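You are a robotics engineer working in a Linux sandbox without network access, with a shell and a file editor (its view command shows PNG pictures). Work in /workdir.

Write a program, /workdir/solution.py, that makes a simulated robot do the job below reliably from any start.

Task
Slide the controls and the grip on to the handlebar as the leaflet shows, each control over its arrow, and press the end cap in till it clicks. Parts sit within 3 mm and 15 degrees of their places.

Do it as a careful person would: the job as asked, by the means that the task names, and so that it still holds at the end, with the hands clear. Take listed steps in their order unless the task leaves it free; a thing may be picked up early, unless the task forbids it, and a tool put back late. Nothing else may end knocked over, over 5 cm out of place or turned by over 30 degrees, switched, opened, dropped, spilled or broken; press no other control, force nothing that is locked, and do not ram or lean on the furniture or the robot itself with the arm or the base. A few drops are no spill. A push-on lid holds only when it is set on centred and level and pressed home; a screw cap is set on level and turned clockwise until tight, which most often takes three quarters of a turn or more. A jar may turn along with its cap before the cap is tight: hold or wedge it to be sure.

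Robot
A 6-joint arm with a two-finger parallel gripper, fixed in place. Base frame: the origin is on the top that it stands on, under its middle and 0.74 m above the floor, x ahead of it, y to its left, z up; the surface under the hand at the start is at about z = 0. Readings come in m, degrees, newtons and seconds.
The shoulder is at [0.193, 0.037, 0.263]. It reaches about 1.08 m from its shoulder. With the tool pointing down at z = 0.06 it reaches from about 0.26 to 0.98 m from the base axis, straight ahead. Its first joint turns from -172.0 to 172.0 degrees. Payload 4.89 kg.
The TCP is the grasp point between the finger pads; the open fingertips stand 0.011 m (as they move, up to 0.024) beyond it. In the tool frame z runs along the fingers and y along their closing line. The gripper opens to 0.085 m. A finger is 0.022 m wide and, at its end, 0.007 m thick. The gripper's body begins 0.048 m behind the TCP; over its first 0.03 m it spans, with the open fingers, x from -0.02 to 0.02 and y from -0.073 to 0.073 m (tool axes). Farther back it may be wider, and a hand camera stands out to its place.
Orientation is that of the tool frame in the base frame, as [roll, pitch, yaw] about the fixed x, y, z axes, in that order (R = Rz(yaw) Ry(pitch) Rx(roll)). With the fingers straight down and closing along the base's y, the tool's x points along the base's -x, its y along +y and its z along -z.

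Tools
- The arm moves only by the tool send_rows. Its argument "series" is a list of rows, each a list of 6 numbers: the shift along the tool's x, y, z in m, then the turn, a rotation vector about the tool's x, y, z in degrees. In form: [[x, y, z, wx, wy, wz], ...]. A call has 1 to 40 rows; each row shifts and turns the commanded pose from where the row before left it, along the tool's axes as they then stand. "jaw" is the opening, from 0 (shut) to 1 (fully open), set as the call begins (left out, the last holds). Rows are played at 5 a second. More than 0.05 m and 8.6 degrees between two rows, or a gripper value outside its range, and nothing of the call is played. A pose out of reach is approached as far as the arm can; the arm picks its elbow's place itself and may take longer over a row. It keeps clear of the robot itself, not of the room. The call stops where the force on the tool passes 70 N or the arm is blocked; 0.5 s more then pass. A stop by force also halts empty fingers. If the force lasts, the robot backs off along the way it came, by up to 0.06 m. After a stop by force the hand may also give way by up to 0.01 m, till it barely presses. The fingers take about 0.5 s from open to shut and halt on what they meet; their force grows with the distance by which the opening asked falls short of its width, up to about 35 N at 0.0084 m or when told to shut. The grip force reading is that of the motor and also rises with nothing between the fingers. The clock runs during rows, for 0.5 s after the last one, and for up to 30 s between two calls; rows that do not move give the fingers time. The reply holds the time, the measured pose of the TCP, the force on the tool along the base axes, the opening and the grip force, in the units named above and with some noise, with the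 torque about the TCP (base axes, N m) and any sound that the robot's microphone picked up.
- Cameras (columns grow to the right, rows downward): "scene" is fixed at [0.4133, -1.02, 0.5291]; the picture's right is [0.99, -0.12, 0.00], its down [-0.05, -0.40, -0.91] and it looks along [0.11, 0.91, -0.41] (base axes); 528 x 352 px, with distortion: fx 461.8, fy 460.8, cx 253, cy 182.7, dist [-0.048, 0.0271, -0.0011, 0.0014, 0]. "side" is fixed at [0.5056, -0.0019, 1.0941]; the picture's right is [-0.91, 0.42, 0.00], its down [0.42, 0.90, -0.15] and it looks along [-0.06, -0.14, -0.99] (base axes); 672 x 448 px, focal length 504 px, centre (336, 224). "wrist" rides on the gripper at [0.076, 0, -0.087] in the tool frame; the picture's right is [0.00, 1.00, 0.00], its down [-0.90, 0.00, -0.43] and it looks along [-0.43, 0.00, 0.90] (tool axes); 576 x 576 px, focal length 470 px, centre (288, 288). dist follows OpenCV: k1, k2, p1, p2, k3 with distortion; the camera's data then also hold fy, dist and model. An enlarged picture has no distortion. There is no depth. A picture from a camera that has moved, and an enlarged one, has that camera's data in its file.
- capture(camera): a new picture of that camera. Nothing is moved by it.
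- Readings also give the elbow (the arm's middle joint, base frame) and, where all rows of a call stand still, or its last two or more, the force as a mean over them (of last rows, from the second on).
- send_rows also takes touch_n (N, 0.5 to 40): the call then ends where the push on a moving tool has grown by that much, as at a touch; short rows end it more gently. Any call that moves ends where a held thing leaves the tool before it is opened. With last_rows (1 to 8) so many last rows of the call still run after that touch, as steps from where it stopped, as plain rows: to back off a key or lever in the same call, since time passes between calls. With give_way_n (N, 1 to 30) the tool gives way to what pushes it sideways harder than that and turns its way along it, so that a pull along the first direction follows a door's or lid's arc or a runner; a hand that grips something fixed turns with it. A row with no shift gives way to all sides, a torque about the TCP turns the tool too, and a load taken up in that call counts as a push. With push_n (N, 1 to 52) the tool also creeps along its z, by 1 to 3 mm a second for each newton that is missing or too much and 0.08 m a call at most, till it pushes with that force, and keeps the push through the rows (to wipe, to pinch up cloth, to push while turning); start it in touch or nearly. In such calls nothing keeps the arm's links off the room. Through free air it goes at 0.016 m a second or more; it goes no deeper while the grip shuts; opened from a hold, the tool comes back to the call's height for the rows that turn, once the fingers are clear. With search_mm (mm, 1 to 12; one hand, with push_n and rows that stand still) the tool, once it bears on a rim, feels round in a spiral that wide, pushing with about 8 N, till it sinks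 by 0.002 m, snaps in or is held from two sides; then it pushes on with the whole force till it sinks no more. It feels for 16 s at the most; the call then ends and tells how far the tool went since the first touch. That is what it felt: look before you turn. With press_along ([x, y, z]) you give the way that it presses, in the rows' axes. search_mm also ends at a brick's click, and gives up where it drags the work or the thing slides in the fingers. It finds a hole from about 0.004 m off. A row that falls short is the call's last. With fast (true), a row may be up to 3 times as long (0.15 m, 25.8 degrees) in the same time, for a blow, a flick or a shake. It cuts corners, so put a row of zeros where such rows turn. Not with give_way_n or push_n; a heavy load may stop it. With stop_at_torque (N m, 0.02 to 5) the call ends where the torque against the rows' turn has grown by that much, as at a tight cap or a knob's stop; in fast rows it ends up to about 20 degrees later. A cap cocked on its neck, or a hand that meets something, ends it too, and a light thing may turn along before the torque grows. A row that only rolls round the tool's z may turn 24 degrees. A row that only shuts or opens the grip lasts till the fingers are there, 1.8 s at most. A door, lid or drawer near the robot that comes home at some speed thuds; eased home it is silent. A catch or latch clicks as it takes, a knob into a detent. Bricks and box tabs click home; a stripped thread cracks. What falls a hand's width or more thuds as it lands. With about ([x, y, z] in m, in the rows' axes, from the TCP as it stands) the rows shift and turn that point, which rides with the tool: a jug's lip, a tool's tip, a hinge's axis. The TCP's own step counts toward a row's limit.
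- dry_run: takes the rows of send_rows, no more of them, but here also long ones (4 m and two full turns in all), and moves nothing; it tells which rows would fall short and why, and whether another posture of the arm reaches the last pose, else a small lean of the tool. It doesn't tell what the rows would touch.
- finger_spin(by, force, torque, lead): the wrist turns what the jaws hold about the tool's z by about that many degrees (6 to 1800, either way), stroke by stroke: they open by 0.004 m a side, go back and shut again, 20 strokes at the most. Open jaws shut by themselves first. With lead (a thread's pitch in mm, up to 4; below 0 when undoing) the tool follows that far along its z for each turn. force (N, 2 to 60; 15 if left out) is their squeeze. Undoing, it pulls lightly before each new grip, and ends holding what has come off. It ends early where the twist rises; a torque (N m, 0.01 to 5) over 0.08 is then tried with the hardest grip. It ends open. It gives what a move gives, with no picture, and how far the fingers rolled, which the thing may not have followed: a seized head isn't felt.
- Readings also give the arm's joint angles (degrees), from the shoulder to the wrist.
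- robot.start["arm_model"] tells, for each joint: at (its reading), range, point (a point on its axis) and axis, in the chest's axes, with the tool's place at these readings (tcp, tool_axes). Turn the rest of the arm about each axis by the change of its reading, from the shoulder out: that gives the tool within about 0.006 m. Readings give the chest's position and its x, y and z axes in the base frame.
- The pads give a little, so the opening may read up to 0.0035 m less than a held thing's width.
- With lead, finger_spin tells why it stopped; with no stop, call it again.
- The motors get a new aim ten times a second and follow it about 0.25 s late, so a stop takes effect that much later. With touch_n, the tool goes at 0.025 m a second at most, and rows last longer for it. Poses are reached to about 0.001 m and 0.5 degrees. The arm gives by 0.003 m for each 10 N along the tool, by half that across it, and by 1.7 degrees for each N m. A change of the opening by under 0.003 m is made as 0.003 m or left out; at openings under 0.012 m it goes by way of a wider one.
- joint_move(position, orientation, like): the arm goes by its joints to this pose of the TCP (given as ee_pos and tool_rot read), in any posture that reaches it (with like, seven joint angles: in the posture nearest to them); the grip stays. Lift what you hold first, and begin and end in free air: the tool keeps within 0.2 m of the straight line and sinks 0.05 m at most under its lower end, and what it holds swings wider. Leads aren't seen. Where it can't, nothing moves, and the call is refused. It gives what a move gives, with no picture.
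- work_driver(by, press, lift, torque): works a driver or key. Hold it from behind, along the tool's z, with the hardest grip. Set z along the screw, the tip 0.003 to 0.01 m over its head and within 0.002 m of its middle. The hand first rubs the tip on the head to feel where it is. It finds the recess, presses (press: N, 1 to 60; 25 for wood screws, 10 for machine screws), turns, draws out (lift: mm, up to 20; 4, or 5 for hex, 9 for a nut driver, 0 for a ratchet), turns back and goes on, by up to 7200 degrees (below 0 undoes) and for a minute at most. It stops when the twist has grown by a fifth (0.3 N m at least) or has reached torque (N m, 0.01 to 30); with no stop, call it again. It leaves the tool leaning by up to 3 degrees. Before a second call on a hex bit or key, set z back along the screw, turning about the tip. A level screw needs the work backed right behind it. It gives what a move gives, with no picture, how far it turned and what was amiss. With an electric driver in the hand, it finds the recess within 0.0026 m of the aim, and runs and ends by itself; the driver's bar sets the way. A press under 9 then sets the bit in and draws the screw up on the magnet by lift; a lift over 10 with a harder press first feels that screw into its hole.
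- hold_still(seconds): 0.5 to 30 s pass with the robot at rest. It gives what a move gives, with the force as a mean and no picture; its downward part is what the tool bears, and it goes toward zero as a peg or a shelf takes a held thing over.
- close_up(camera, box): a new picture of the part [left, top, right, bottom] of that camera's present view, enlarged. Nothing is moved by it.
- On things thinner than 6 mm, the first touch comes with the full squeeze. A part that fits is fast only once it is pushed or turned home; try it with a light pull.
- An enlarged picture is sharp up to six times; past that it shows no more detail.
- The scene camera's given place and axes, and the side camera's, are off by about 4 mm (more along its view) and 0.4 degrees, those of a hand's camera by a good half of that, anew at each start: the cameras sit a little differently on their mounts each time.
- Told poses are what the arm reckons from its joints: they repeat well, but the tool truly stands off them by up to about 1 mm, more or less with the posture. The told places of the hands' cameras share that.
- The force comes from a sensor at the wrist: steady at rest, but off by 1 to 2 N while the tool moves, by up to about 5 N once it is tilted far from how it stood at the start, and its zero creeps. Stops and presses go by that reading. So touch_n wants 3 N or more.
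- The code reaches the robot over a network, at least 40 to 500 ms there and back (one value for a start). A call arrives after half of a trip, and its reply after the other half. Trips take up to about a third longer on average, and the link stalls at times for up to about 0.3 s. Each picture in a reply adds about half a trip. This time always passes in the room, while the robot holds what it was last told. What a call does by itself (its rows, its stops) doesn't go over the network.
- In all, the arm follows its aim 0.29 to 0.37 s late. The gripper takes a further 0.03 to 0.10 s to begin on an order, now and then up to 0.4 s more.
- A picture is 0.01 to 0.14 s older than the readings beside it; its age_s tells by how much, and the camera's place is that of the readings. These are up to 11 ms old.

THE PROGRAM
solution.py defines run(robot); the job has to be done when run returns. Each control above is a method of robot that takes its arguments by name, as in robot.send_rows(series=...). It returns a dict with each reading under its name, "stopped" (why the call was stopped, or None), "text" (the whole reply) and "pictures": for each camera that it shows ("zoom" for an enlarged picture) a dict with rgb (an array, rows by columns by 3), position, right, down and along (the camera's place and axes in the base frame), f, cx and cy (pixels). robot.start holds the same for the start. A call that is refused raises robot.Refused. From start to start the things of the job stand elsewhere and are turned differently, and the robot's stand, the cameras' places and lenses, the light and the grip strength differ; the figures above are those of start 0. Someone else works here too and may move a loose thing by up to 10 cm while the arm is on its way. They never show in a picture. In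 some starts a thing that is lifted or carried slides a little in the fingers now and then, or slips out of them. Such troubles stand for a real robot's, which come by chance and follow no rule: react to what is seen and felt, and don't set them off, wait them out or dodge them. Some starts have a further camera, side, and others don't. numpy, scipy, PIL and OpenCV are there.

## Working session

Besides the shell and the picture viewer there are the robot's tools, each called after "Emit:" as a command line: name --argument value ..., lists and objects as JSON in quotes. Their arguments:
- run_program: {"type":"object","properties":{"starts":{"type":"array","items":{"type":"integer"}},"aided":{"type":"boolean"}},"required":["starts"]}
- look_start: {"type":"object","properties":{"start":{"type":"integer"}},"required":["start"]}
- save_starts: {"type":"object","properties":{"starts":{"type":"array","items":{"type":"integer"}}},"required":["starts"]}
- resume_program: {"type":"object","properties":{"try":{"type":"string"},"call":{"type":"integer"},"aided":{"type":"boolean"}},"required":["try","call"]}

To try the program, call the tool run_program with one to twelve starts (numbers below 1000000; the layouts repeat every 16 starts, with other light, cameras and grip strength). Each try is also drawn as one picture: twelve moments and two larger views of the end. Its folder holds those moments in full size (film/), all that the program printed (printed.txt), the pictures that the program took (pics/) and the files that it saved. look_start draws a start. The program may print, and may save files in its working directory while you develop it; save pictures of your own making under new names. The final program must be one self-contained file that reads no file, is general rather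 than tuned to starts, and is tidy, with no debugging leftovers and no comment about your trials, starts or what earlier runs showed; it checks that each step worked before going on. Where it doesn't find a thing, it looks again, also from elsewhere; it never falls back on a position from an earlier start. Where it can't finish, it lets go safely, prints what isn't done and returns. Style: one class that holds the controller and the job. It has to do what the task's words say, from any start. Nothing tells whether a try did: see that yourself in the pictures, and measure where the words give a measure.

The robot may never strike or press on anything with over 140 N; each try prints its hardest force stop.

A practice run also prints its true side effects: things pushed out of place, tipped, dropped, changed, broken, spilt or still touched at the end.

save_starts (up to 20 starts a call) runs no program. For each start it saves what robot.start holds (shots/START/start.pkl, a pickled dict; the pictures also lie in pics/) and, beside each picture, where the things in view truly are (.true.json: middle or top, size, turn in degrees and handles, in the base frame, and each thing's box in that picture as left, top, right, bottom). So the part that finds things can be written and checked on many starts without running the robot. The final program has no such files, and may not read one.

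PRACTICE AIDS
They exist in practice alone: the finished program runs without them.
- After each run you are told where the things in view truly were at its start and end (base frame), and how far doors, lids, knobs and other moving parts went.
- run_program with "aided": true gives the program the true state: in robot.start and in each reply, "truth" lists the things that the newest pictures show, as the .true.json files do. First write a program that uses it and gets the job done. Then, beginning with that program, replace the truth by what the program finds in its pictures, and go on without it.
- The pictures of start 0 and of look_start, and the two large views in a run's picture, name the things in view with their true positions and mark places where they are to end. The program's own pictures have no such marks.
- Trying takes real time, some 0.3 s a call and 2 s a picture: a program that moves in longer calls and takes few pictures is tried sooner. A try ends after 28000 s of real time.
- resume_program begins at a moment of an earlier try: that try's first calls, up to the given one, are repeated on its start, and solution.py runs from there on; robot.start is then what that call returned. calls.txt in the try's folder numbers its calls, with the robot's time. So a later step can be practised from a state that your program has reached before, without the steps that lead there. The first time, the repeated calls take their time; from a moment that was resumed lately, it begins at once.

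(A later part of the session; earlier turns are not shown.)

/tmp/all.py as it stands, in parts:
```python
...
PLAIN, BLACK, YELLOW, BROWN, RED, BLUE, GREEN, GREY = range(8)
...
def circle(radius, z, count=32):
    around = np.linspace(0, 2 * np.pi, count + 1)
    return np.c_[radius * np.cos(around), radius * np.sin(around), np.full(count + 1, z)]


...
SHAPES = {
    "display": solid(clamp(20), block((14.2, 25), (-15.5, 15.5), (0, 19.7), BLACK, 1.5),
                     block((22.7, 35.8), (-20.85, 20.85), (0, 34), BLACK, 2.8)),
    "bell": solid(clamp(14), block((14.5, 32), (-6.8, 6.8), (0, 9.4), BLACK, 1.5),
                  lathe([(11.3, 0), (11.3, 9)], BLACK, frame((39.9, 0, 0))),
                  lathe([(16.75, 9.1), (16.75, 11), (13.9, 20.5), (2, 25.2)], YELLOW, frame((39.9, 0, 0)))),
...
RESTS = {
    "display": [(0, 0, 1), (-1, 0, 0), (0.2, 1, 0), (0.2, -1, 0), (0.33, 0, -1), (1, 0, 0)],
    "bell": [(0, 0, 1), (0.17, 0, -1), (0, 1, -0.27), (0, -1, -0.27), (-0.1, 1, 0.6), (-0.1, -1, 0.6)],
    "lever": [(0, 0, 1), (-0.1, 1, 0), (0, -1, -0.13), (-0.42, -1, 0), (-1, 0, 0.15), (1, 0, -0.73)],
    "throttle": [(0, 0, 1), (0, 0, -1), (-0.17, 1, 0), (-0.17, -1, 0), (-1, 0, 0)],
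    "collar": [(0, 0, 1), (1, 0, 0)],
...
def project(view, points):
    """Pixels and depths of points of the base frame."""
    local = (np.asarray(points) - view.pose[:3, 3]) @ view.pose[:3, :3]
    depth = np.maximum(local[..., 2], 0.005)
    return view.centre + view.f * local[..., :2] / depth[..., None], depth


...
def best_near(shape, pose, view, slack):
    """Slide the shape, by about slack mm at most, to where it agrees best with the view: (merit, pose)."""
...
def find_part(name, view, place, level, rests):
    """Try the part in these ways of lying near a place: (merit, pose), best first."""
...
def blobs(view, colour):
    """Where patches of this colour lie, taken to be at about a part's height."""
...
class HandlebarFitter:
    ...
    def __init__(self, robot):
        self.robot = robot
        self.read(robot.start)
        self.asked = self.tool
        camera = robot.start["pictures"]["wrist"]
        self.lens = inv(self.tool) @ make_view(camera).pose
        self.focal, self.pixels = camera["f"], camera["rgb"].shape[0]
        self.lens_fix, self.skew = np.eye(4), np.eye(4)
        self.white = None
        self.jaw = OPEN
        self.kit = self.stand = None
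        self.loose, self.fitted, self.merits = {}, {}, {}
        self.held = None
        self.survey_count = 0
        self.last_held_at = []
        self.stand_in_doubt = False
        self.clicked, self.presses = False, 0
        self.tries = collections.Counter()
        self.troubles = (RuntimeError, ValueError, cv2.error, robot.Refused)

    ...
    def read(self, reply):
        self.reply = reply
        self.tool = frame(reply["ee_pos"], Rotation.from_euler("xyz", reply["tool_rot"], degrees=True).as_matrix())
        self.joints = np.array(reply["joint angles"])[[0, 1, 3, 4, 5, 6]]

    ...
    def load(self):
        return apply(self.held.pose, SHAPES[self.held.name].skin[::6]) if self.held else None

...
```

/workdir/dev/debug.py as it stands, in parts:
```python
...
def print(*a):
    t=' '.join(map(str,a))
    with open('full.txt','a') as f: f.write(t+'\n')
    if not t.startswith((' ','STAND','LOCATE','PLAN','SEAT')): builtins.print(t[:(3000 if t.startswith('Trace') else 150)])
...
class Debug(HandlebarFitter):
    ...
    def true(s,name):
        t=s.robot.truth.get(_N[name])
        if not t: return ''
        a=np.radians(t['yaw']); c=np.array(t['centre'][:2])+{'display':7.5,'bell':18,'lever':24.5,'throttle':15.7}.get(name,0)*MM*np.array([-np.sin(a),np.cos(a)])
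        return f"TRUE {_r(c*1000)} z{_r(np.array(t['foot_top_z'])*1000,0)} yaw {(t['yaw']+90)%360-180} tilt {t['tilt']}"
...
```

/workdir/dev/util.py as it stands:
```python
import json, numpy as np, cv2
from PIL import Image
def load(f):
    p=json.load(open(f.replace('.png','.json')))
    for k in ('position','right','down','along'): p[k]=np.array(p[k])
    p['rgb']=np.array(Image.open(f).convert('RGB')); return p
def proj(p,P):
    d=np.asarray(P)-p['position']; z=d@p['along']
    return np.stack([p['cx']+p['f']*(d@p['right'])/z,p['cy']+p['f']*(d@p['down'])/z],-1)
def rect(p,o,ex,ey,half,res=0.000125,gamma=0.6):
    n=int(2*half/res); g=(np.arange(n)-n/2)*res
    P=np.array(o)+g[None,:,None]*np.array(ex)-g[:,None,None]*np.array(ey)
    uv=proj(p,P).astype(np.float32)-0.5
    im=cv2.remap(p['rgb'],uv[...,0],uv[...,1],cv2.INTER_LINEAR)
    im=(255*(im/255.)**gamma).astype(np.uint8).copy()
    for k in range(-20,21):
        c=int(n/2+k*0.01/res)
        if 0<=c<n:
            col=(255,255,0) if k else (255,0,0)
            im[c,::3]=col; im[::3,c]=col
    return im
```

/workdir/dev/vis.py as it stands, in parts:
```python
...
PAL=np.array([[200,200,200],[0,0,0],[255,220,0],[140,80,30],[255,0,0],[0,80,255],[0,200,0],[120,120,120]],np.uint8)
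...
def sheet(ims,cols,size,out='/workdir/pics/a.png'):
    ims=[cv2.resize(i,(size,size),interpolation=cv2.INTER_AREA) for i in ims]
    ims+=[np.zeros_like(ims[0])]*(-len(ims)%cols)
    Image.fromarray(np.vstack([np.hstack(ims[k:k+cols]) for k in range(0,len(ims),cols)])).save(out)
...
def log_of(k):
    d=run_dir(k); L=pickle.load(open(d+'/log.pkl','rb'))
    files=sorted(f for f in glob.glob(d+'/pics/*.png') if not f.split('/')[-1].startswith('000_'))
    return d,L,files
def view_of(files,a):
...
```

```bash
cd /workdir; cat > dev/t30.py <<'E'
exec(open('/workdir/dev/vis.py').read())
d,L,files=log_of('/workdir/runs/031_start19')
es=[e for e in L if e['kind']=='survey'][-8:]
ims=[]
for e in es:
    v=view_of(files,e['views'][0]); ims.append((255*np.clip(v.raw/np.percentile(v.raw,97),0,1)**.7).astype(np.uint8))
    p=np.array([.031,-.614,.017]); px=project(v,p)[0]
    cv2.circle(ims[-1],tuple(px.astype(int).tolist()),35,(255,0,255),1)
    if 0<px[0]<576 and 0<px[1]<576:
        v.hidden[:]=0
        for r in RESTS['display']:
            m,pose=find_part('display',v,p,0,[r])[0]; print(r,round(m,2),end='; ')
        print([np.round(b,2)[:2].tolist() for b in blobs(v,BLACK)])
sheet(ims,4,400)
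E
python3 dev/t30.py
```

```text
(0, 0, 1) 0.49; (-1, 0, 0) 0.46; (0.2, 1, 0) 0.45; (0.2, -1, 0) 0.48; (0.33, 0, -1) 0.43; (1, 0, 0) 0.45; [[0.02, -0.13], [0.53, -0.41], [0.24, -0.69], [0.12, -0.15], [0.02, -0.32], [0.33, -0.23], [-0.02, -0.15], [0.17, -0.32], [0.05, -0.08], [0.04, -0.61], [0.54, -0.36], [0.17, -0.13], [0.07, -0.15], [-0.03, -0.27]]
(0, 0, 1) 0.39; (-1, 0, 0) 0.45; (0.2, 1, 0) 0.41; (0.2, -1, 0) 0.4; (0.33, 0, -1) 0.36; (1, 0, 0) 0.41; [[0.02, -0.4], [0.57, -0.38], [0.24, -0.69], [0.11, -0.54], [0.03, -0.35], [0.6, -0.34], [0.11, -0.49], [0.03, -0.62], [-0.01, -0.44], [0.57, -0.5], [0.18, -0.33], [0.38, -0.73], [0.03, -0.52], [0.61, -0.46]]
(0, 0, 1) 0.51; (-1, 0, 0) 0.44; (0.2, 1, 0) 0.46; (0.2, -1, 0) 0.47; (0.33, 0, -1) 0.44; (1, 0, 0) 0.45; [[0.1, 0.0], [0.24, -0.69], [0.02, -0.04], [0.55, -0.34], [0.11, -0.15], [0.33, -0.22], [0.05, 0.02], [-0.06, -0.15], [0.04, -0.61], [-0.03, -0.06], [0.17, -0.32], [0.6, -0.29], [0.16, -0.15], [0.01, -0.26]]
(0, 0, 1) 0.39; (-1, 0, 0) 0.4; (0.2, 1, 0) 0.38; (0.2, -1, 0) 0.39; (0.33, 0, -1) 0.34; (1, 0, 0) 0.38; [[-0.21, -1.06], [0.24, -0.69], [0.4, -1.06], [-0.26, -1.02], [-0.11, -0.88], [0.03, -0.61], [-0.22, -0.96], [0.4, -1.13], [-0.18, -0.91], [-0.22, -1.13], [0.37, -0.91], [-0.1, -0.93], [0.26, -0.51], [-0.19, -1.0]]
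```

View /workdir/pics/a.png

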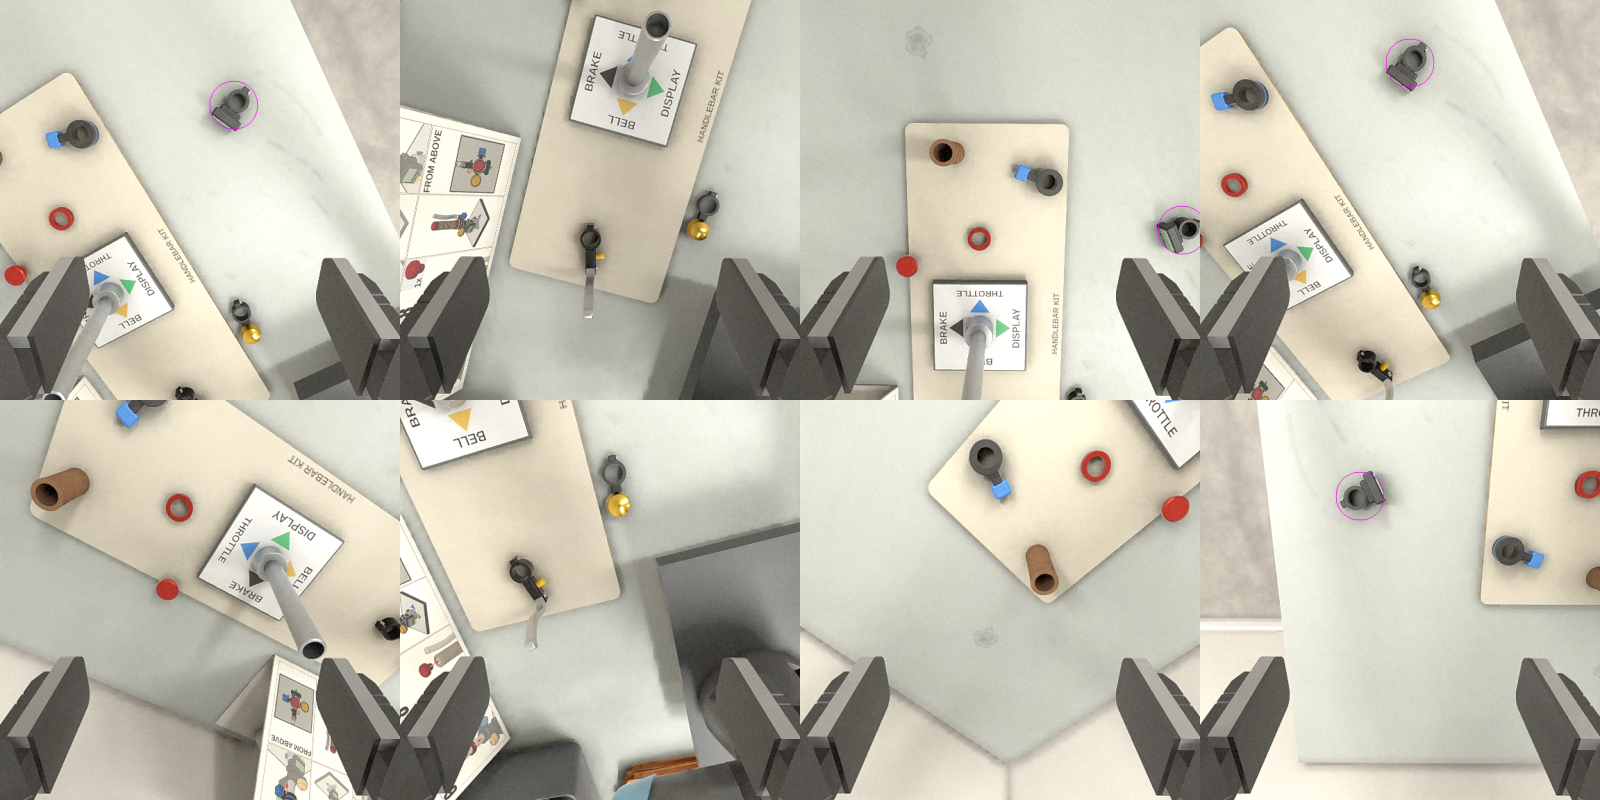

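```bash
cd /workdir; cat > dev/t31.py <<'E'
exec(open('/workdir/dev/vis.py').read())
d,L,files=log_of('/workdir/runs/031_start19')
es=[e for e in L if e['kind']=='survey'][-8:]
ims=[];im2=[];im3=[]
for e in [es[k] for k in (0,2,3,7)]:
    v=view_of(files,e['views'][0])
    p=np.array([.031,-.614,.017]); x,y=np.clip(project(v,p)[0].astype(int),50,526)
    s=np.s_[y-50:y+50,x-50:x+50]
    up=lambda a: cv2.resize(a,(400,400),interpolation=cv2.INTER_NEAREST)
    ims.append(up(v.raw[s])); im2.append(up(PAL[v.labels[s]]))
    r=-v.signals[BLACK][s]*.5
    im3.append(up(PAL[np.select([r<.36,r<.42,r<.48,r<.55,r<.62],[1,5,6,2,4],0)]))
sheet(ims+im2+im3,4,330)
E
python3 dev/t31.py
```

```text
(no output)
```

View /workdir/pics/a.png

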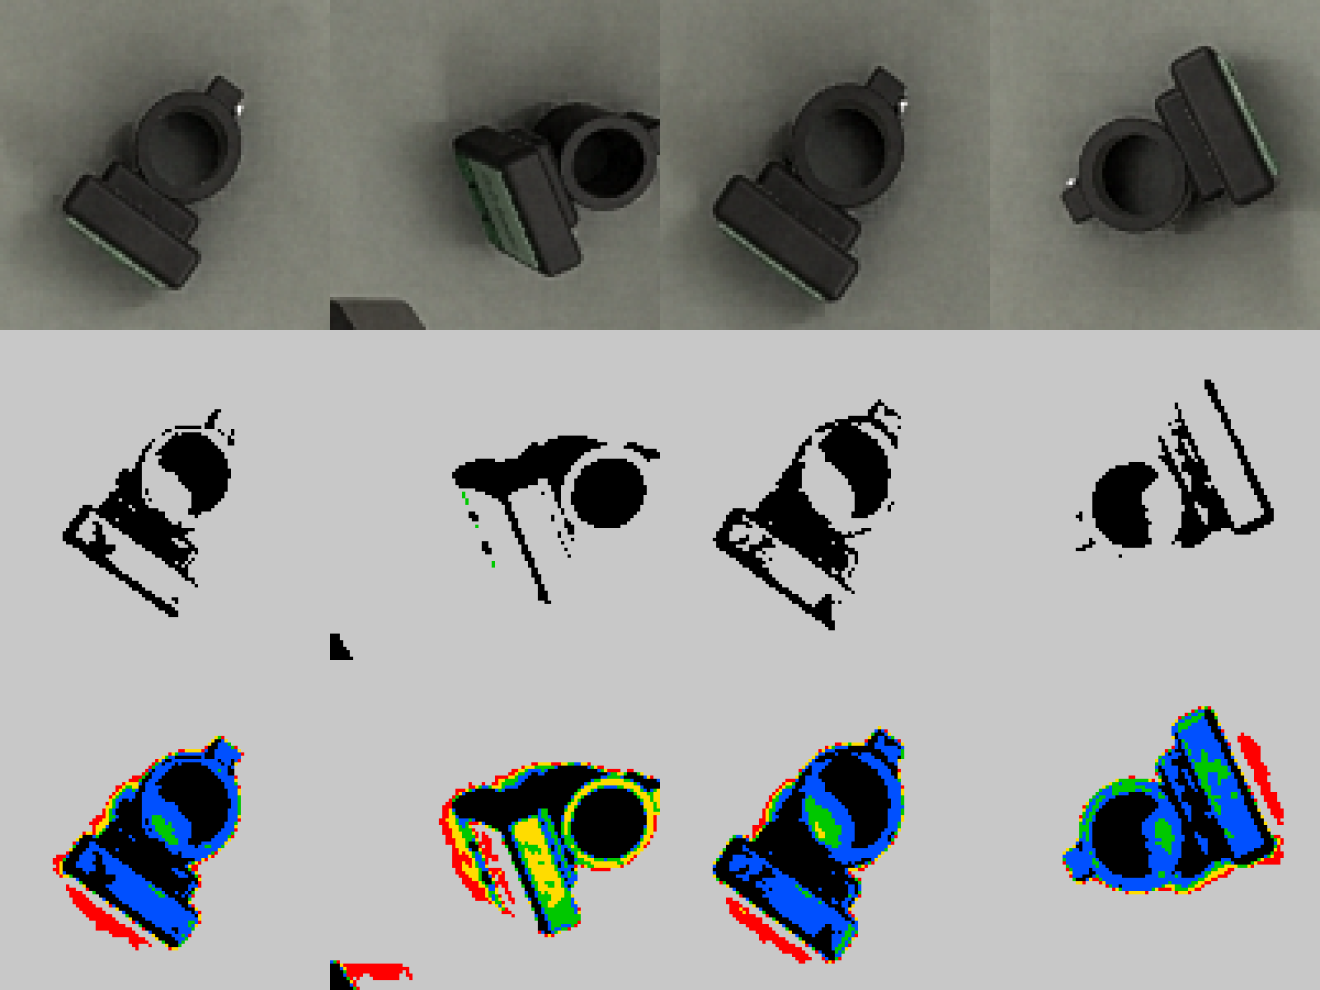

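Emit:
save_starts --starts '[900,901,902,903,904,905,906,907,908,909,910,911,912,913,914,915,916,917,918,919]'

```text
shots/900: start.pkl, pics/000_scene.true.json, pics/000_wrist.true.json, pics/000_side.true.json
shots/901: start.pkl, pics/000_scene.true.json, pics/000_wrist.true.json, pics/000_side.true.json
shots/902: start.pkl, pics/000_scene.true.json, pics/000_wrist.true.json, pics/000_side.true.json
shots/903: start.pkl, pics/000_scene.true.json, pics/000_wrist.true.json, pics/000_side.true.json
shots/904: start.pkl, pics/000_scene.true.json, pics/000_wrist.true.json, pics/000_side.true.json
shots/905: start.pkl, pics/000_scene.true.json, pics/000_wrist.true.json, pics/000_side.true.json
shots/906: start.pkl, pics/000_scene.true.json, pics/000_wrist.true.json, pics/000_side.true.json
shots/907: start.pkl, pics/000_scene.true.json, pics/000_wrist.true.json, pics/000_side.true.json
shots/908: start.pkl, pics/000_scene.true.json, pics/000_wrist.true.json, pics/000_side.true.json
shots/909: start.pkl, pics/000_scene.true.json, pics/000_wrist.true.json, pics/000_side.true.json
shots/910: start.pkl, pics/000_scene.true.json, pics/000_wrist.true.json, pics/000_side.true.json
shots/911: start.pkl, pics/000_scene.true.json, pics/000_wrist.true.json, pics/000_side.true.json
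shots/912: start.pkl, pics/000_scene.true.json, pics/000_wrist.true.json, pics/000_side.true.json
shots/913: start.pkl, pics/000_scene.true.json, pics/000_wrist.true.json, pics/000_side.true.json
shots/914: start.pkl, pics/000_scene.true.json, pics/000_wrist.true.json, pics/000_side.true.json
shots/915: start.pkl, pics/000_scene.true.json, pics/000_wrist.true.json, pics/000_side.true.json
start 916: the simulator could not run this start; take another
shots/917: start.pkl, pics/000_scene.true.json, pics/000_wrist.true.json, pics/000_side.true.json
shots/918: start.pkl, pics/000_scene.true.json, pics/000_wrist.true.json, pics/000_side.true.json
shots/919: start.pkl, pics/000_scene.true.json, pics/000_wrist.true.json, pics/000_side.true.json
```

```bash
cd /workdir; ls shots; cat > dev/t32.py <<'E'
exec(open('/workdir/dev/vis.py').read())
ims=[]
for s in sorted(int(x.split('/')[-1]) for x in glob.glob('/workdir/shots/*')):
    st=pickle.load(open(f'/workdir/shots/{s}/start.pkl','rb')); im=cv2.resize(st['pictures']['scene']['rgb'],(264,176)).copy()
    cv2.putText(im,f'{s} L{s%16}',(3,15),0,.5,(255,0,255),1); ims.append(im)
ims+=[np.zeros_like(ims[0])]*(-len(ims)%6)
Image.fromarray(np.vstack([np.hstack(ims[k:k+6]) for k in range(0,len(ims),6)])).save('/workdir/pics/a.png')
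E
python3 dev/t32.py
```

```text
0
1
10
11
12
13
14
15
16
17
18
19
2
20
21
22
23
24
25
26
27
28
29
3
30
31
32
33
34
35
4
5
6
7
8
9
900
901
902
903
904
905
906
907
908
909
910
911
912
913
914
915
917
918
919
```

View /workdir/pics/a.png

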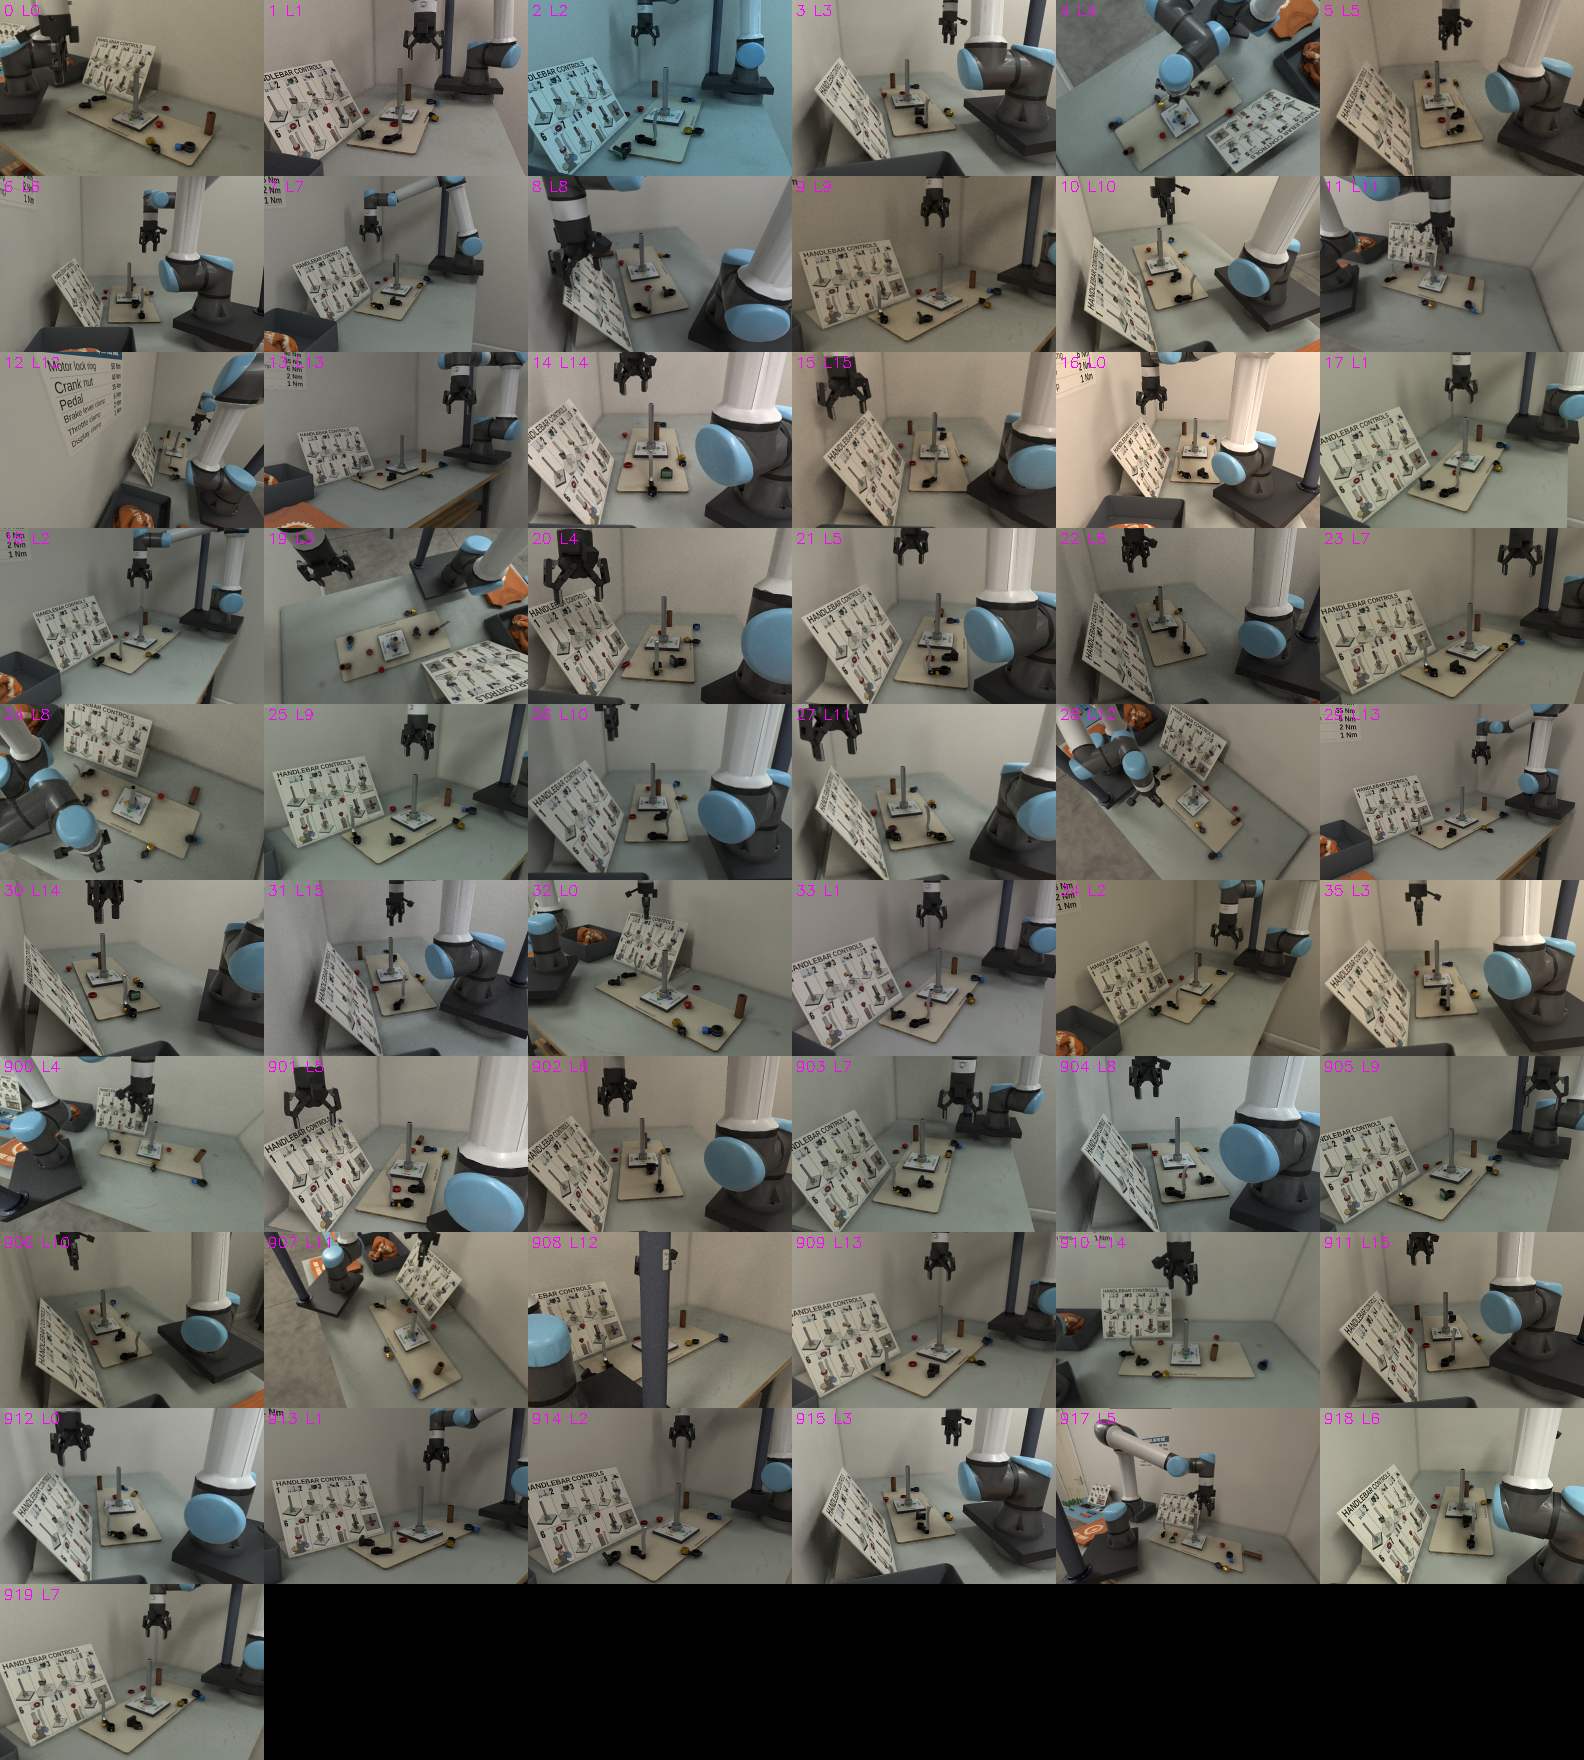

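```bash
cd /workdir; python3 - <<'E'
import json,glob
for s in sorted(int(x.split('/')[-1]) for x in glob.glob('/workdir/shots/*')):
    T={}
    for f in glob.glob(f'shots/{s}/pics/*.true.json'):
        j=json.load(open(f)); j=j if isinstance(j,list) else j.get('things',j)
        for t in j: T[t['name']]=t
    if s==900: print(T['rubber grip'])
    odd=[(n,t.get('tilt')) for n,t in T.items() if (t.get('tilt') or 0)>3 and 'leaflet' not in n]
    st=T.get('handlebar stand')
    if odd or s>=900: print(s,odd, st and (st.get('centre') or st.get('middle'),st.get('yaw')))
E
cat > dev/t33.py <<'E'
exec(open('/workdir/dev/vis.py').read())
import collections
res=collections.defaultdict(list)
for d in sorted(glob.glob('/workdir/runs/03[01]_*')+glob.glob('/workdir/runs/027_*')):
    d,L,files=log_of(d)
    for i,e in enumerate(L):
        if e['kind']!='locate' or e['name'] not in ('display','lever','bell','throttle') or e['share']<.6: continue
        prev=[x for x in L[:i] if x['kind']=='survey'][-1]
        for k,a in enumerate([prev['views'][0]]+e['views']):
            v=view_of(files,a)
            if k==0: v.hidden[:]=0
            r=-v.signals[BLACK]*.5; lab=v.labels.copy(); row=[]
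            for th in (.36,.42,.48,.54):
                v.labels=np.where((lab==PLAIN)&(r<th),BLACK,lab).astype(np.uint8)
                row.append(best_near(SHAPES[e['name']],e['pose'],v,4)[0])
            res[e['name'],bool(e['pose'][2,3]<.005 or e['pose'][2,2]<.9)].append(row)
for k,r in sorted(res.items()):
    r=np.array(r); print(k,len(r),'min',r.min(0).round(2),'p10',np.percentile(r,10,axis=0).round(2),'med',np.median(r,0).round(2))
E
time python3 dev/t33.py
```

```text
1 [('bike bell', 14), ('bar end cap', 180)] ([0.439, -0.335, 0.118], -180.0)
2 [('clip-on display', 17)] ([0.44, -0.335, 0.118], 180.0)
4 [('grip collar', 26)] ([0.598, -0.124, 0.118], -45.0)
5 [('bike bell', 21), ('rubber grip', 90)] ([0.527, -0.053, 0.118], -45.0)
7 [('blue paddle throttle', 13)] ([0.44, -0.335, 0.118], -180.0)
8 [('blue paddle throttle', 12), ('rubber grip', 90)] None
9 [('bike bell', 9), ('grip collar', 25)] ([0.44, -0.335, 0.118], -180.0)
10 [('bike bell', 9), ('blue paddle throttle', 9)] ([0.335, -0.46, 0.118], -90.0)
12 [('clip-on display', 13), ('grip collar', 17)] ([0.285, -0.51, 0.118], -90.0)
13 [('blue paddle throttle', 23)] None
15 [('bike bell', 22)] None
17 [('bike bell', 14), ('bar end cap', 180)] ([0.44, -0.335, 0.118], -180.0)
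18 [('clip-on display', 17)] ([0.44, -0.335, 0.118], 180.0)
20 [('grip collar', 26)] None
21 [('bike bell', 21), ('rubber grip', 90)] ([0.527, -0.053, 0.118], -45.0)
23 [('blue paddle throttle', 13)] ([0.44, -0.335, 0.118], -180.0)
24 [('blue paddle throttle', 12), ('rubber grip', 90)] ([0.527, -0.194, 0.118], -45.0)
25 [('bike bell', 9), ('grip collar', 25)] ([0.44, -0.335, 0.118], -180.0)
26 [('bike bell', 9), ('blue paddle throttle', 9)] ([0.335, -0.46, 0.118], -90.0)
28 [('clip-on display', 13), ('grip collar', 17)] ([0.285, -0.51, 0.118], -90.0)
29 [('blue paddle throttle', 23)] None
31 [('bike bell', 22)] ([0.491, -0.088, 0.118], -45.0)
33 [('bike bell', 14), ('bar end cap', 180)] ([0.44, -0.335, 0.118], -180.0)
34 [('clip-on display', 17)] ([0.44, -0.335, 0.118], -180.0)
{'name': 'rubber grip', 'centre': [0.8, -0.33, 0.054], 'size': [0.032, 0.032, 0.09], 'yaw': -148.0, 'tilt': 0, 'foot_top_z': [0.009, 0.099], 'box': [387, 185, 413, 213]}
900 [('grip collar', 26)] ([0.598, -0.124, 0.118], -45.0)
901 [('bike bell', 21), ('rubber grip', 90)] None
902 [] ([0.598, -0.124, 0.118], -45.0)
903 [('blue paddle throttle', 13)] ([0.44, -0.335, 0.118], -180.0)
904 [('blue paddle throttle', 12), ('rubber grip', 90)] ([0.527, -0.194, 0.118], -45.0)
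905 [('bike bell', 9), ('grip collar', 25)] None
906 [('bike bell', 9), ('blue paddle throttle', 9)] ([0.335, -0.46, 0.118], -90.0)
907 [] ([0.562, -0.159, 0.118], -45.0)
908 [('clip-on display', 13), ('grip collar', 17)] ([0.285, -0.51, 0.118], -90.0)
909 [('blue paddle throttle', 23)] ([0.44, -0.335, 0.118], -180.0)
910 [] ([0.598, -0.124, 0.118], -45.0)
911 [('bike bell', 22)] ([0.491, -0.088, 0.118], -45.0)
912 [] ([0.562, -0.159, 0.118], -45.0)
913 [('bike bell', 14), ('bar end cap', 180)] ([0.44, -0.335, 0.118], -180.0)
914 [('clip-on display', 17)] None
915 [] ([0.335, -0.46, 0.118], -90.0)
917 [('bike bell', 21), ('rubber grip', 90)] ([0.527, -0.053, 0.118], -45.0)
918 [] ([0.598, -0.124, 0.118], -45.0)
919 [('blue paddle throttle', 13)] ([0.44, -0.335, 0.118], -180.0)
('bell', False) 40 min [0.7  0.7  0.69 0.68] p10 [0.75 0.79 0.8  0.79] med [0.84 0.85 0.85 0.84]
('bell', True) 28 min [0.7  0.76 0.76 0.73] p10 [0.73 0.78 0.79 0.76] med [0.82 0.84 0.84 0.82]
('display', False) 84 min [0.05 0.05 0.05 0.05] p10 [0.53 0.6  0.69 0.73] med [0.84 0.88 0.89 0.91]
('display', True) 16 min [0.61 0.74 0.76 0.75] p10 [0.61 0.81 0.91 0.93] med [0.8  0.89 0.94 0.94]
('lever', False) 56 min [0.69 0.67 0.66 0.62] p10 [0.76 0.79 0.8  0.77] med [0.82 0.85 0.86 0.87]
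('lever', True) 36 min [0.62 0.56 0.54 0.43] p10 [0.75 0.77 0.78 0.72] med [0.82 0.86 0.88 0.87]
('throttle', False) 52 min [0.35 0.43 0.51 0.53] p10 [0.56 0.68 0.68 0.69] med [0.8  0.81 0.81 0.81]
('throttle', True) 28 min [0.43 0.5  0.53 0.57] p10 [0.56 0.65 0.73 0.74] med [0.78 0.81 0.81 0.8 ]
real	0m10.194s
user	0m9.808s
sys	0m0.324s
```

```bash
cd /workdir; grep -v '^    #' runs/031_start30/full.txt | grep -v 'spot time' | cut -c1-170 | tail -75; grep -n 'left the tool' runs/031_start30/full.txt | cut -c1-150
```

```text
LOCATE lever merit 0.85 share 0.70 [402.7, -333.9, 14.8] yaw 6.0 up [-7.1, 82.9] tilt 89.5  (0.2s)
PLAN lever cost 3.6 lean 23 az 91 w 10.4 open 19 q [-60.0, 42.0, 95.0, 115.0, 86.0, 27.0] RESTAGE (5.3s)
  TAKE share [0.65] shift [0.4, 0.3, 0.0] w 0.0104
  HOLD lever change [-2.7, -1.1, 1.6, 1.9, 2.1, 1.1] shares [0.69, 0.65, 0.75, 0.76, 0.54, 0.0, 0.85] in tool [57.7, -58.2, 47.7] axis 4.3 [400.1, -335.2, 64.6] yaw 7.7 u
LOCATE lever merit 0.73 share 0.65 [401.0, -338.2, 14.9] yaw 14.5 up [-7.3, 82.7] tilt 89.6  (0.7s)
PLAN lever cost 4.4 lean -23 az 91 w 10.4 open 26 q [-58.0, 43.0, 94.0, 114.0, 89.0, -159.0] RESTAGE (5.3s)
  TAKE share [0.79] shift [-0.4, 1.0, 0.0] w 0.0104
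  HOLD lever change [-0.8, 1.7, 12.2, -13.8, 0.2, 6.0] shares [0.85] in tool [-49.4, 54.1, 42.0] axis -1.5 [402.9, -348.8, 66.7] yaw 14.9 up [-1.5, 75.7] tilt 75.8 
LOCATE lever merit 0.89 share 0.60 [422.9, -362.1, -0.8] yaw 93.4 up [0.0, 0.0] tilt 0.0  (0.3s)
PLAN lever cost -12.5 lean 53 az 160 w 30.8 open 47 q [-73.0, 47.0, 95.0, 94.0, 64.0, 22.0] direct (2.2s)
  TAKE share [0.73] shift [0.3, 0.3, -0.0] w 0.0307
  HOLD lever change [0.6, -0.7, 0.0, -0.8, -1.9, 0.6] shares [0.85] in tool [-12.9, 0.2, 24.6] axis -0.1 [423.8, -361.0, 49.6] yaw 93.8 up [2.5, -1.0] tilt 2.7 
  BAR moved [0.04, -0.06] share 1.0
  HOLD lever change [-1.1, 0.6, 0.2, 2.1, 5.0, 1.5] shares [0.74, 0.75, 0.58, 0.75, 0.74, 0.62, 0.76, 0.74, 0.54] in tool [-13.5, 0.1, 23.5] axis 0.1 [535.9, -124.5, 246.
  MOUNT cost 2.4 drop 0 lean 56 az -112 q [-51.0, 38.0, 139.0, 200.0, 38.0, 118.0]
  THREAD True [0.1, 0.3, 218.0] yaw 90.0 up [-0.0, 0.2] tilt 0.2
SEAT lever shares [0.78] [-0.2, -0.3, -0.4] yaw 0.2 up [-0.9, -1.5] tilt 1.8  (11s)
  FIT throttle call 296 t 724.9
LOCATE throttle merit 0.86 share 0.69 [811.7, -430.9, -0.9] yaw -2.0 up [-0.0, 0.0] tilt 0.0  (0.9s)
PLAN throttle cost -12.8 lean 52 az -142 w 38.7 open 55 q [-53.0, 68.0, 62.0, 132.0, 38.0, 92.0] direct (6.4s)
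  TAKE share [0.74] shift [0.7, 0.3, 0.1] w 0.0387
  HOLD throttle change [0.7, 0.4, -0.2, 1.8, -1.3, -0.3] shares [0.89] in tool [-13.2, -0.0, 24.5] axis 0.7 [813.2, -430.2, 49.0] yaw -2.5 up [1.3, 1.9] tilt 2.3 
  BAR moved [0.14, -0.17] share 1.0
  HOLD throttle change [-0.1, -0.2, 0.4, -0.5, 0.4, -0.1] shares [0.81] in tool [-13.1, 0.1, 24.1] axis 0.5 [540.5, -143.7, 245.5] yaw -45.3 up [-0.3, -0.9] tilt 0.9 
  MOUNT cost 4.2 drop 0 lean 51 az -142 q [-38.0, 37.0, 142.0, 226.0, 66.0, 158.0]
  THREAD True [-0.1, 0.0, 219.2] yaw -0.0 up [-0.1, -0.0] tilt 0.1
SEAT throttle shares [0.83] [-0.1, -0.3, 0.1] yaw 0.2 up [-0.5, -2.3] tilt 2.4  (26s)
  FIT collar call 332 t 825.3
LOCATE collar merit 0.81 share 0.80 [557.8, 40.6, 8.4] yaw 0.8 up [0.0, -0.0] tilt 0.0  (0.2s)
PLAN collar cost -4.4 lean 53 az 0 w 34.8 open 51 q [-37.0, 40.0, 136.0, 165.0, 38.0, 77.0] direct (4.2s)
  TAKE share [1.0] shift [0.2, 0.3, 0.1] w 0.0348
  HOLD collar change [-0.0, -0.0, 0.8, -0.0, -0.0, -0.2] shares [0.87] in tool [-12.8, 0.1, 23.7] axis 0.1 [557.8, 40.4, 58.7] yaw -119.4 up [-0.0, 0.1] tilt 0.1 
  BAR moved [0.01, 0.16] share 1.0
  HOLD collar change [0.1, 0.0, -0.0, -0.0, 0.0, 0.0] shares [0.88] in tool [-12.9, 0.1, 23.7] axis 0.1 [622.2, -167.9, 245.9] yaw -45.2 up [-0.1, 0.1] tilt 0.2 
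  MOUNT cost 1.1 drop 0 lean 52 az -0 q [-32.0, 47.0, 71.0, 66.0, 80.0, 8.0]
  THREAD True [0.3, 0.2, 218.8] yaw -0.1 up [-0.2, 0.2] tilt 0.3
SEAT collar shares [0.94] [-0.1, 0.4, -0.3] yaw 2.3 up [-0.4, -0.5] tilt 0.6  (11s)
  FIT grip call 368 t 912.3
LOCATE grip merit 0.84 share 1.00 [679.0, -237.2, 8.7] yaw 4.8 up [-0.0, -0.0] tilt 0.0  (0.1s)
PLAN grip cost -20.0 lean 0 az -155 w 32.6 open 49 q [-33.0, 37.0, 95.0, 132.0, 90.0, -37.0] direct (0.6s)
  TAKE share [1.0] shift [-0.4, -0.1, 0.0] w 0.0252
  HOLD grip change [0.4, 0.0, 0.0, -0.2, 0.1, -0.1] shares [0.88] in tool [0.3, 0.1, 91.1] axis 0.1 [678.6, -237.3, 57.2] yaw 4.7 up [-0.0, -0.3] tilt 0.3 
  BAR moved [-0.37, 0.31] share 1.0
  HOLD grip change [-0.0, 0.0, -0.1, 0.0, 0.1, 0.0] shares [0.94] in tool [0.3, 0.1, 91.2] axis 0.1 [637.8, -122.6, 245.5] yaw -15.2 up [-0.4, -0.1] tilt 0.4 
  MOUNT cost 0.0 drop 0 q [-27.0, 14.0, 108.0, 122.0, 90.0, -12.0]
  THREAD False [-0.0, -0.0, 226.0] yaw 30.0 up [-0.0, 0.0] tilt 0.0
  BAR moved [-0.03, 0.42] share 1.0
  HOLD grip change [0.0, 0.0, 0.0, -0.0, -0.0, 0.0] shares [] in tool [0.9, -0.1, 81.5] axis 0.2 [636.3, -122.7, 255.8] yaw -15.2 up [-0.1, -0.1] tilt 0.1 
grip: it isn't in the fingers as it should be
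SEAT grip shares [0.94] [0.8, -0.5, -0.4] yaw 5.9 up [0.0, -0.4] tilt 0.4  (8s)
  FIT cap call 417 t 1009.3
LOCATE cap merit 0.97 share 0.75 [826.6, -153.1, -0.2] yaw -15.2 up [-1.4, 0.4] tilt 1.5  (0.7s)
PLAN cap cost -6.4 lean 1 az 18 w 32.0 open 48 q [-21.0, 56.0, 68.0, 123.0, 90.0, -6.0] direct (0.7s)
  TAKE share [0.96] shift [0.0, 0.1, -0.0] w 0.0317
  HOLD cap change [0.8, 0.0, -0.3, 0.0, -1.2, 0.1] shares [0.81] in tool [-0.5, 0.2, 38.2] axis -0.1 [827.1, -152.8, 49.4] yaw -15.1 up [-0.2, 0.4] tilt 0.5 
  BAR moved [0.15, -0.37] share 1.0
  HOLD cap change [0.0, 0.0, -0.0, -0.0, 0.0, -0.0] shares [0.82] in tool [-0.5, 0.2, 38.3] axis -0.1 [637.3, -123.0, 245.8] yaw -15.2 up [-0.1, 0.0] tilt 0.1 
  MOUNT cost 0.0 drop 0 lean 1 az 36 q [-27.0, 13.0, 105.0, 117.0, 90.0, -12.0]
  THREAD True [-0.2, 0.1, 219.0] yaw 30.0 up [-0.1, 0.0] tilt 0.1
SEAT cap shares [0.99] [-0.2, -0.4, 0.6] yaw 0.0 up [-0.5, -0.5] tilt 0.8  (9s)
SEAT cap shares [0.97] [0.2, -0.5, -0.5] yaw 1.6 up [-0.7, -1.0] tilt 1.3  (12s)
  FIT display call 458 t 1094.4
SEAT display shares [0.64, 0.0, 0.09, 0.0, 0.0, 0.0] [-0.3, 0.5, -0.2] yaw -0.9 up [-0.4, -0.4] tilt 0.6  (19s)
  FIT bell call 466 t 1109.7
SEAT bell shares [0.78] [-1.0, -3.2, 0.3] yaw 12.2 up [-2.3, 0.9] tilt 2.5  (15s)
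TURN bell w 78 lean 75 [0.0, 0.0, 0.3] yaw 0.0 up [0.0, 0.0] tilt 0.0 (1s)
SEAT bell shares [0.81] [-0.2, 2.3, 0.4] yaw -8.2 up [-2.4, -0.1] tilt 2.4  (15s)
TURN bell w 78 lean 68 [-0.0, -0.0, 0.4] yaw 0.0 up [0.0, -0.0] tilt 0.0 (1s)
SEAT bell shares [0.81] [-0.7, -1.0, 0.5] yaw 3.8 up [-2.6, 0.8] tilt 2.7  (16s)
  FIT lever call 496 t 1202.5
SEAT lever shares [0.75] [0.4, 1.1, -1.3] yaw -6.4 up [2.0, 0.9] tilt 2.2  (14s)
  FIT throttle call 500 t 1214.7
SEAT throttle shares [0.85] [0.1, 0.4, -0.6] yaw -5.2 up [-0.2, -0.1] tilt 0.2  (18s)
All parts are at their places.
END real 1609 cpu 130 calls 504 pictures 154 sim 1231.9
36:    #32 t75 n17  p[438.9, -48.5, 214.6] F[0.1, 0.2, -3.3] w0.0 STOP row 9: the held thing left the tool HEARD thud 
37:display: the arm didn't arrive (stopped in row 9: the held thing left the tool; the commanded pose is now the measured one)
154:    #148 t371 n40  p[438.6, -1.1, 340.5] F[0.7, 0.1, 1.3] w0.0 STOP row 40: the held thing left the tool HEARD thud 
155:lever: the arm didn't arrive (stopped in row 40: the held thing left the tool; the commanded pose is now the measured one)
195:    #189 t469 n4  p[459.4, -316.0, 42.6] F[2.1, -1.2, -1.2] w0.0 STOP row 4: the held thing left the tool  
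```

```bash
cd /workdir; awk '/FIT grip/,/FIT cap/' runs/031_start30/full.txt | cut -c1-150 | tail -36; grep SEAT runs/031_start30/full.txt | head -4 | cut -c1-150;  awk '/TURN bell/,/FIT lever/' runs/031_start30/full.txt | cut -c1-130 | head -28
```

```text
  HOLD grip change [-0.0, 0.0, -0.1, 0.0, 0.1, 0.0] shares [0.94] in tool [0.3, 0.1, 91.2] axis 0.1 [637.8, -122.6, 245.5] yaw -15.2 up [-0.4, -0.1] t
    #387 t950 n3  p[597.6, -124.3, 337.4] F[0.3, -0.4, -0.1] w25.2   
    #388 t952 n3  p[597.7, -124.2, 337.2] F[0.1, -0.5, 0.0] w25.2   
  MOUNT cost 0.0 drop 0 q [-27.0, 14.0, 108.0, 122.0, 90.0, -12.0]
    #389 t953 n3  p[597.5, -123.6, 321.5] F[-0.5, -0.9, 0.2] w25.2   
    #390 t956 n11 {'touch_n': 3.0} p[597.4, -123.6, 316.6] F[-1.0, -1.1, 1.2] w25.2 STOP row 11: touch  
    #391 t958 n4 {'jaw': 0.35} p[597.4, -123.5, 316.4] F[-0.6, -1.3, 0.0] w31.2   
    #392 t961 n10  p[598.0, -123.6, 307.6] F[-0.4, -0.4, 1.1] w29.9   
    #393 t963 n4 {'jaw': 0.25} p[597.9, -123.6, 307.5] F[-0.2, -0.6, 1.0] w21.3   
  THREAD False [-0.0, -0.0, 226.0] yaw 30.0 up [-0.0, 0.0] tilt 0.0
    #394 t965 n2  p[598.1, -123.4, 338.1] F[-0.6, -0.3, -0.2] w21.3   
    #395 t966 n2  p[637.2, -123.0, 337.3] F[-0.9, -0.4, 0.1] w21.3   
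  BAR moved [-0.03, 0.42] share 1.0
  HOLD grip change [0.0, 0.0, 0.0, -0.0, -0.0, 0.0] shares [] in tool [0.9, -0.1, 81.5] axis 0.2 [636.3, -122.7, 255.8] yaw -15.2 up [-0.1, -0.1] tilt
grip: it isn't in the fingers as it should be
    #397 t972 n19  p[688.4, -111.7, 389.0] F[-0.2, -0.8, 0.8] w21.3   
    #398 t974 n4 {'jaw': 1.0} p[688.4, -111.7, 389.0] F[-0.7, -0.6, 0.8] w85.3   
  spot time 0.1 pic 399
    #400 t977 n7  p[490.1, 13.1, 391.0] F[1.0, -0.6, 0.3] w85.3   
  spot time 0.0 pic 401
    #402 t981 n11  p[735.9, -294.3, 391.9] F[-0.4, -0.4, 1.1] w85.3   
  spot time 0.0 pic 403
    #404 t984 n6  p[527.4, -309.0, 382.7] F[0.0, -0.2, 0.6] w85.3   
  spot time 0.0 pic 405
    #406 t989 n16  p[705.3, 57.0, 361.9] F[-0.9, -1.2, 0.4] w85.3   
  spot time 0.0 pic 407
    #408 t993 n12  p[430.3, 16.0, 373.1] F[-0.1, -0.3, 0.6] w85.3   
  spot time 0.2 pic 409
    #410 t998 n16  p[808.1, -209.5, 361.3] F[-0.9, -0.2, 1.2] w85.3   
  spot time 0.0 pic 411
    #412 t1001 n9  p[675.0, -441.1, 382.0] F[-0.2, -0.1, 0.8] w85.3   
  spot time 0.0 pic 413
    #414 t1005 n10  p[708.5, -94.0, 319.5] F[-0.6, -1.4, -0.7] w85.3   
    #416 t1009 n13  p[568.7, -11.7, 319.4] F[-0.7, -0.1, 1.1] w85.3   
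SEAT grip shares [0.94] [0.8, -0.5, -0.4] yaw 5.9 up [0.0, -0.4] tilt 0.4  (8s)
  FIT cap call 417 t 1009.3
SEAT display shares [0.8] [-0.1, -0.2, 0.1] yaw -0.0 up [-2.1, 0.3] tilt 2.2  (13s)
SEAT bell shares [0.8] [-0.7, -0.2, 0.4] yaw 7.8 up [-4.5, 1.3] tilt 4.7  (15s)
SEAT lever shares [0.78] [-0.2, -0.3, -0.4] yaw 0.2 up [-0.9, -1.5] tilt 1.8  (11s)
SEAT throttle shares [0.83] [-0.1, -0.3, 0.1] yaw 0.2 up [-0.5, -2.3] tilt 2.4  (26s)
TURN bell w 78 lean 75 [0.0, 0.0, 0.3] yaw 0.0 up [0.0, 0.0] tilt 0.0 (1s)
    #471 t1127 n4 {'jaw': 1.0} p[483.3, -121.3, 221.9] F[0.4, -0.5, 1.9] w84.8   
    #472 t1134 n28  p[548.7, -165.1, 93.4] F[2.8, -1.4, 0.5] w84.8   
    #473 t1136 n3  p[548.7, -165.2, 93.5] F[2.8, -1.5, 0.3] w84.8   
    #474 t1137 n2  p[561.7, -146.1, 86.5] F[3.0, -1.3, 0.3] w84.8   
    #475 t1140 n9 {'touch_n': 6.0} p[580.4, -117.2, 77.7] F[2.5, -1.2, -0.3] w84.8   
    #476 t1142 n4 {'jaw': 0.0} p[580.2, -117.7, 78.0] F[3.3, -2.5, 3.8] w78.5   
    #477 t1144 n5 {'touch_n': 12.0} p[581.8, -114.2, 77.9] F[2.1, -1.3, 5.0] w78.5   
    #478 t1146 n4 {'jaw': 1.0} p[581.8, -114.2, 77.9] F[2.5, -0.8, 1.0] w85.3   
    #479 t1148 n6  p[540.7, -154.1, 92.8] F[2.7, -1.0, 0.6] w85.3   
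    #480 t1158 n30  p[598.7, -8.6, 221.2] F[-1.4, 0.0, 1.5] w85.3   
    #482 t1162 n14  p[483.2, -121.8, 221.7] F[0.7, -0.3, 1.7] w85.3   
SEAT bell shares [0.81] [-0.2, 2.3, 0.4] yaw -8.2 up [-2.4, -0.1] tilt 2.4  (15s)
TURN bell w 78 lean 68 [-0.0, -0.0, 0.4] yaw 0.0 up [0.0, -0.0] tilt 0.0 (1s)
    #484 t1166 n4 {'jaw': 1.0} p[483.2, -121.8, 221.6] F[0.8, -0.2, 1.6] w85.3   
    #485 t1174 n29  p[539.0, -144.3, 109.1] F[1.9, -0.6, 1.1] w85.3   
    #486 t1176 n3  p[539.1, -144.4, 109.3] F[2.3, -1.1, 1.1] w85.3   
    #487 t1177 n2  p[556.3, -131.2, 100.3] F[1.6, -0.5, 1.6] w85.3   
    #488 t1180 n9 {'touch_n': 6.0} p[583.7, -111.7, 86.1] F[1.4, -0.8, 1.6] w85.3   
    #489 t1182 n4 {'jaw': 0.0} p[583.2, -112.6, 86.8] F[0.7, -4.0, 4.5] w78.0   
    #490 t1184 n4 {'touch_n': 12.0} p[581.4, -114.7, 86.8] F[1.4, -5.6, 5.1] w78.0   
    #491 t1187 n4 {'jaw': 1.0} p[581.4, -114.7, 86.8] F[2.3, -0.6, 0.8] w85.3   
    #492 t1189 n7  p[542.4, -152.4, 109.6] F[2.0, -0.7, 0.4] w85.3   
    #493 t1198 n28  p[597.9, -8.5, 221.2] F[-1.0, -0.7, 1.4] w85.3   
    #495 t1202 n14  p[482.4, -121.6, 221.5] F[0.1, -0.2, 1.8] w85.3   
SEAT bell shares [0.81] [-0.7, -1.0, 0.5] yaw 3.8 up [-2.6, 0.8] tilt 2.7  (16s)
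  FIT lever call 496 t 1202.5
```

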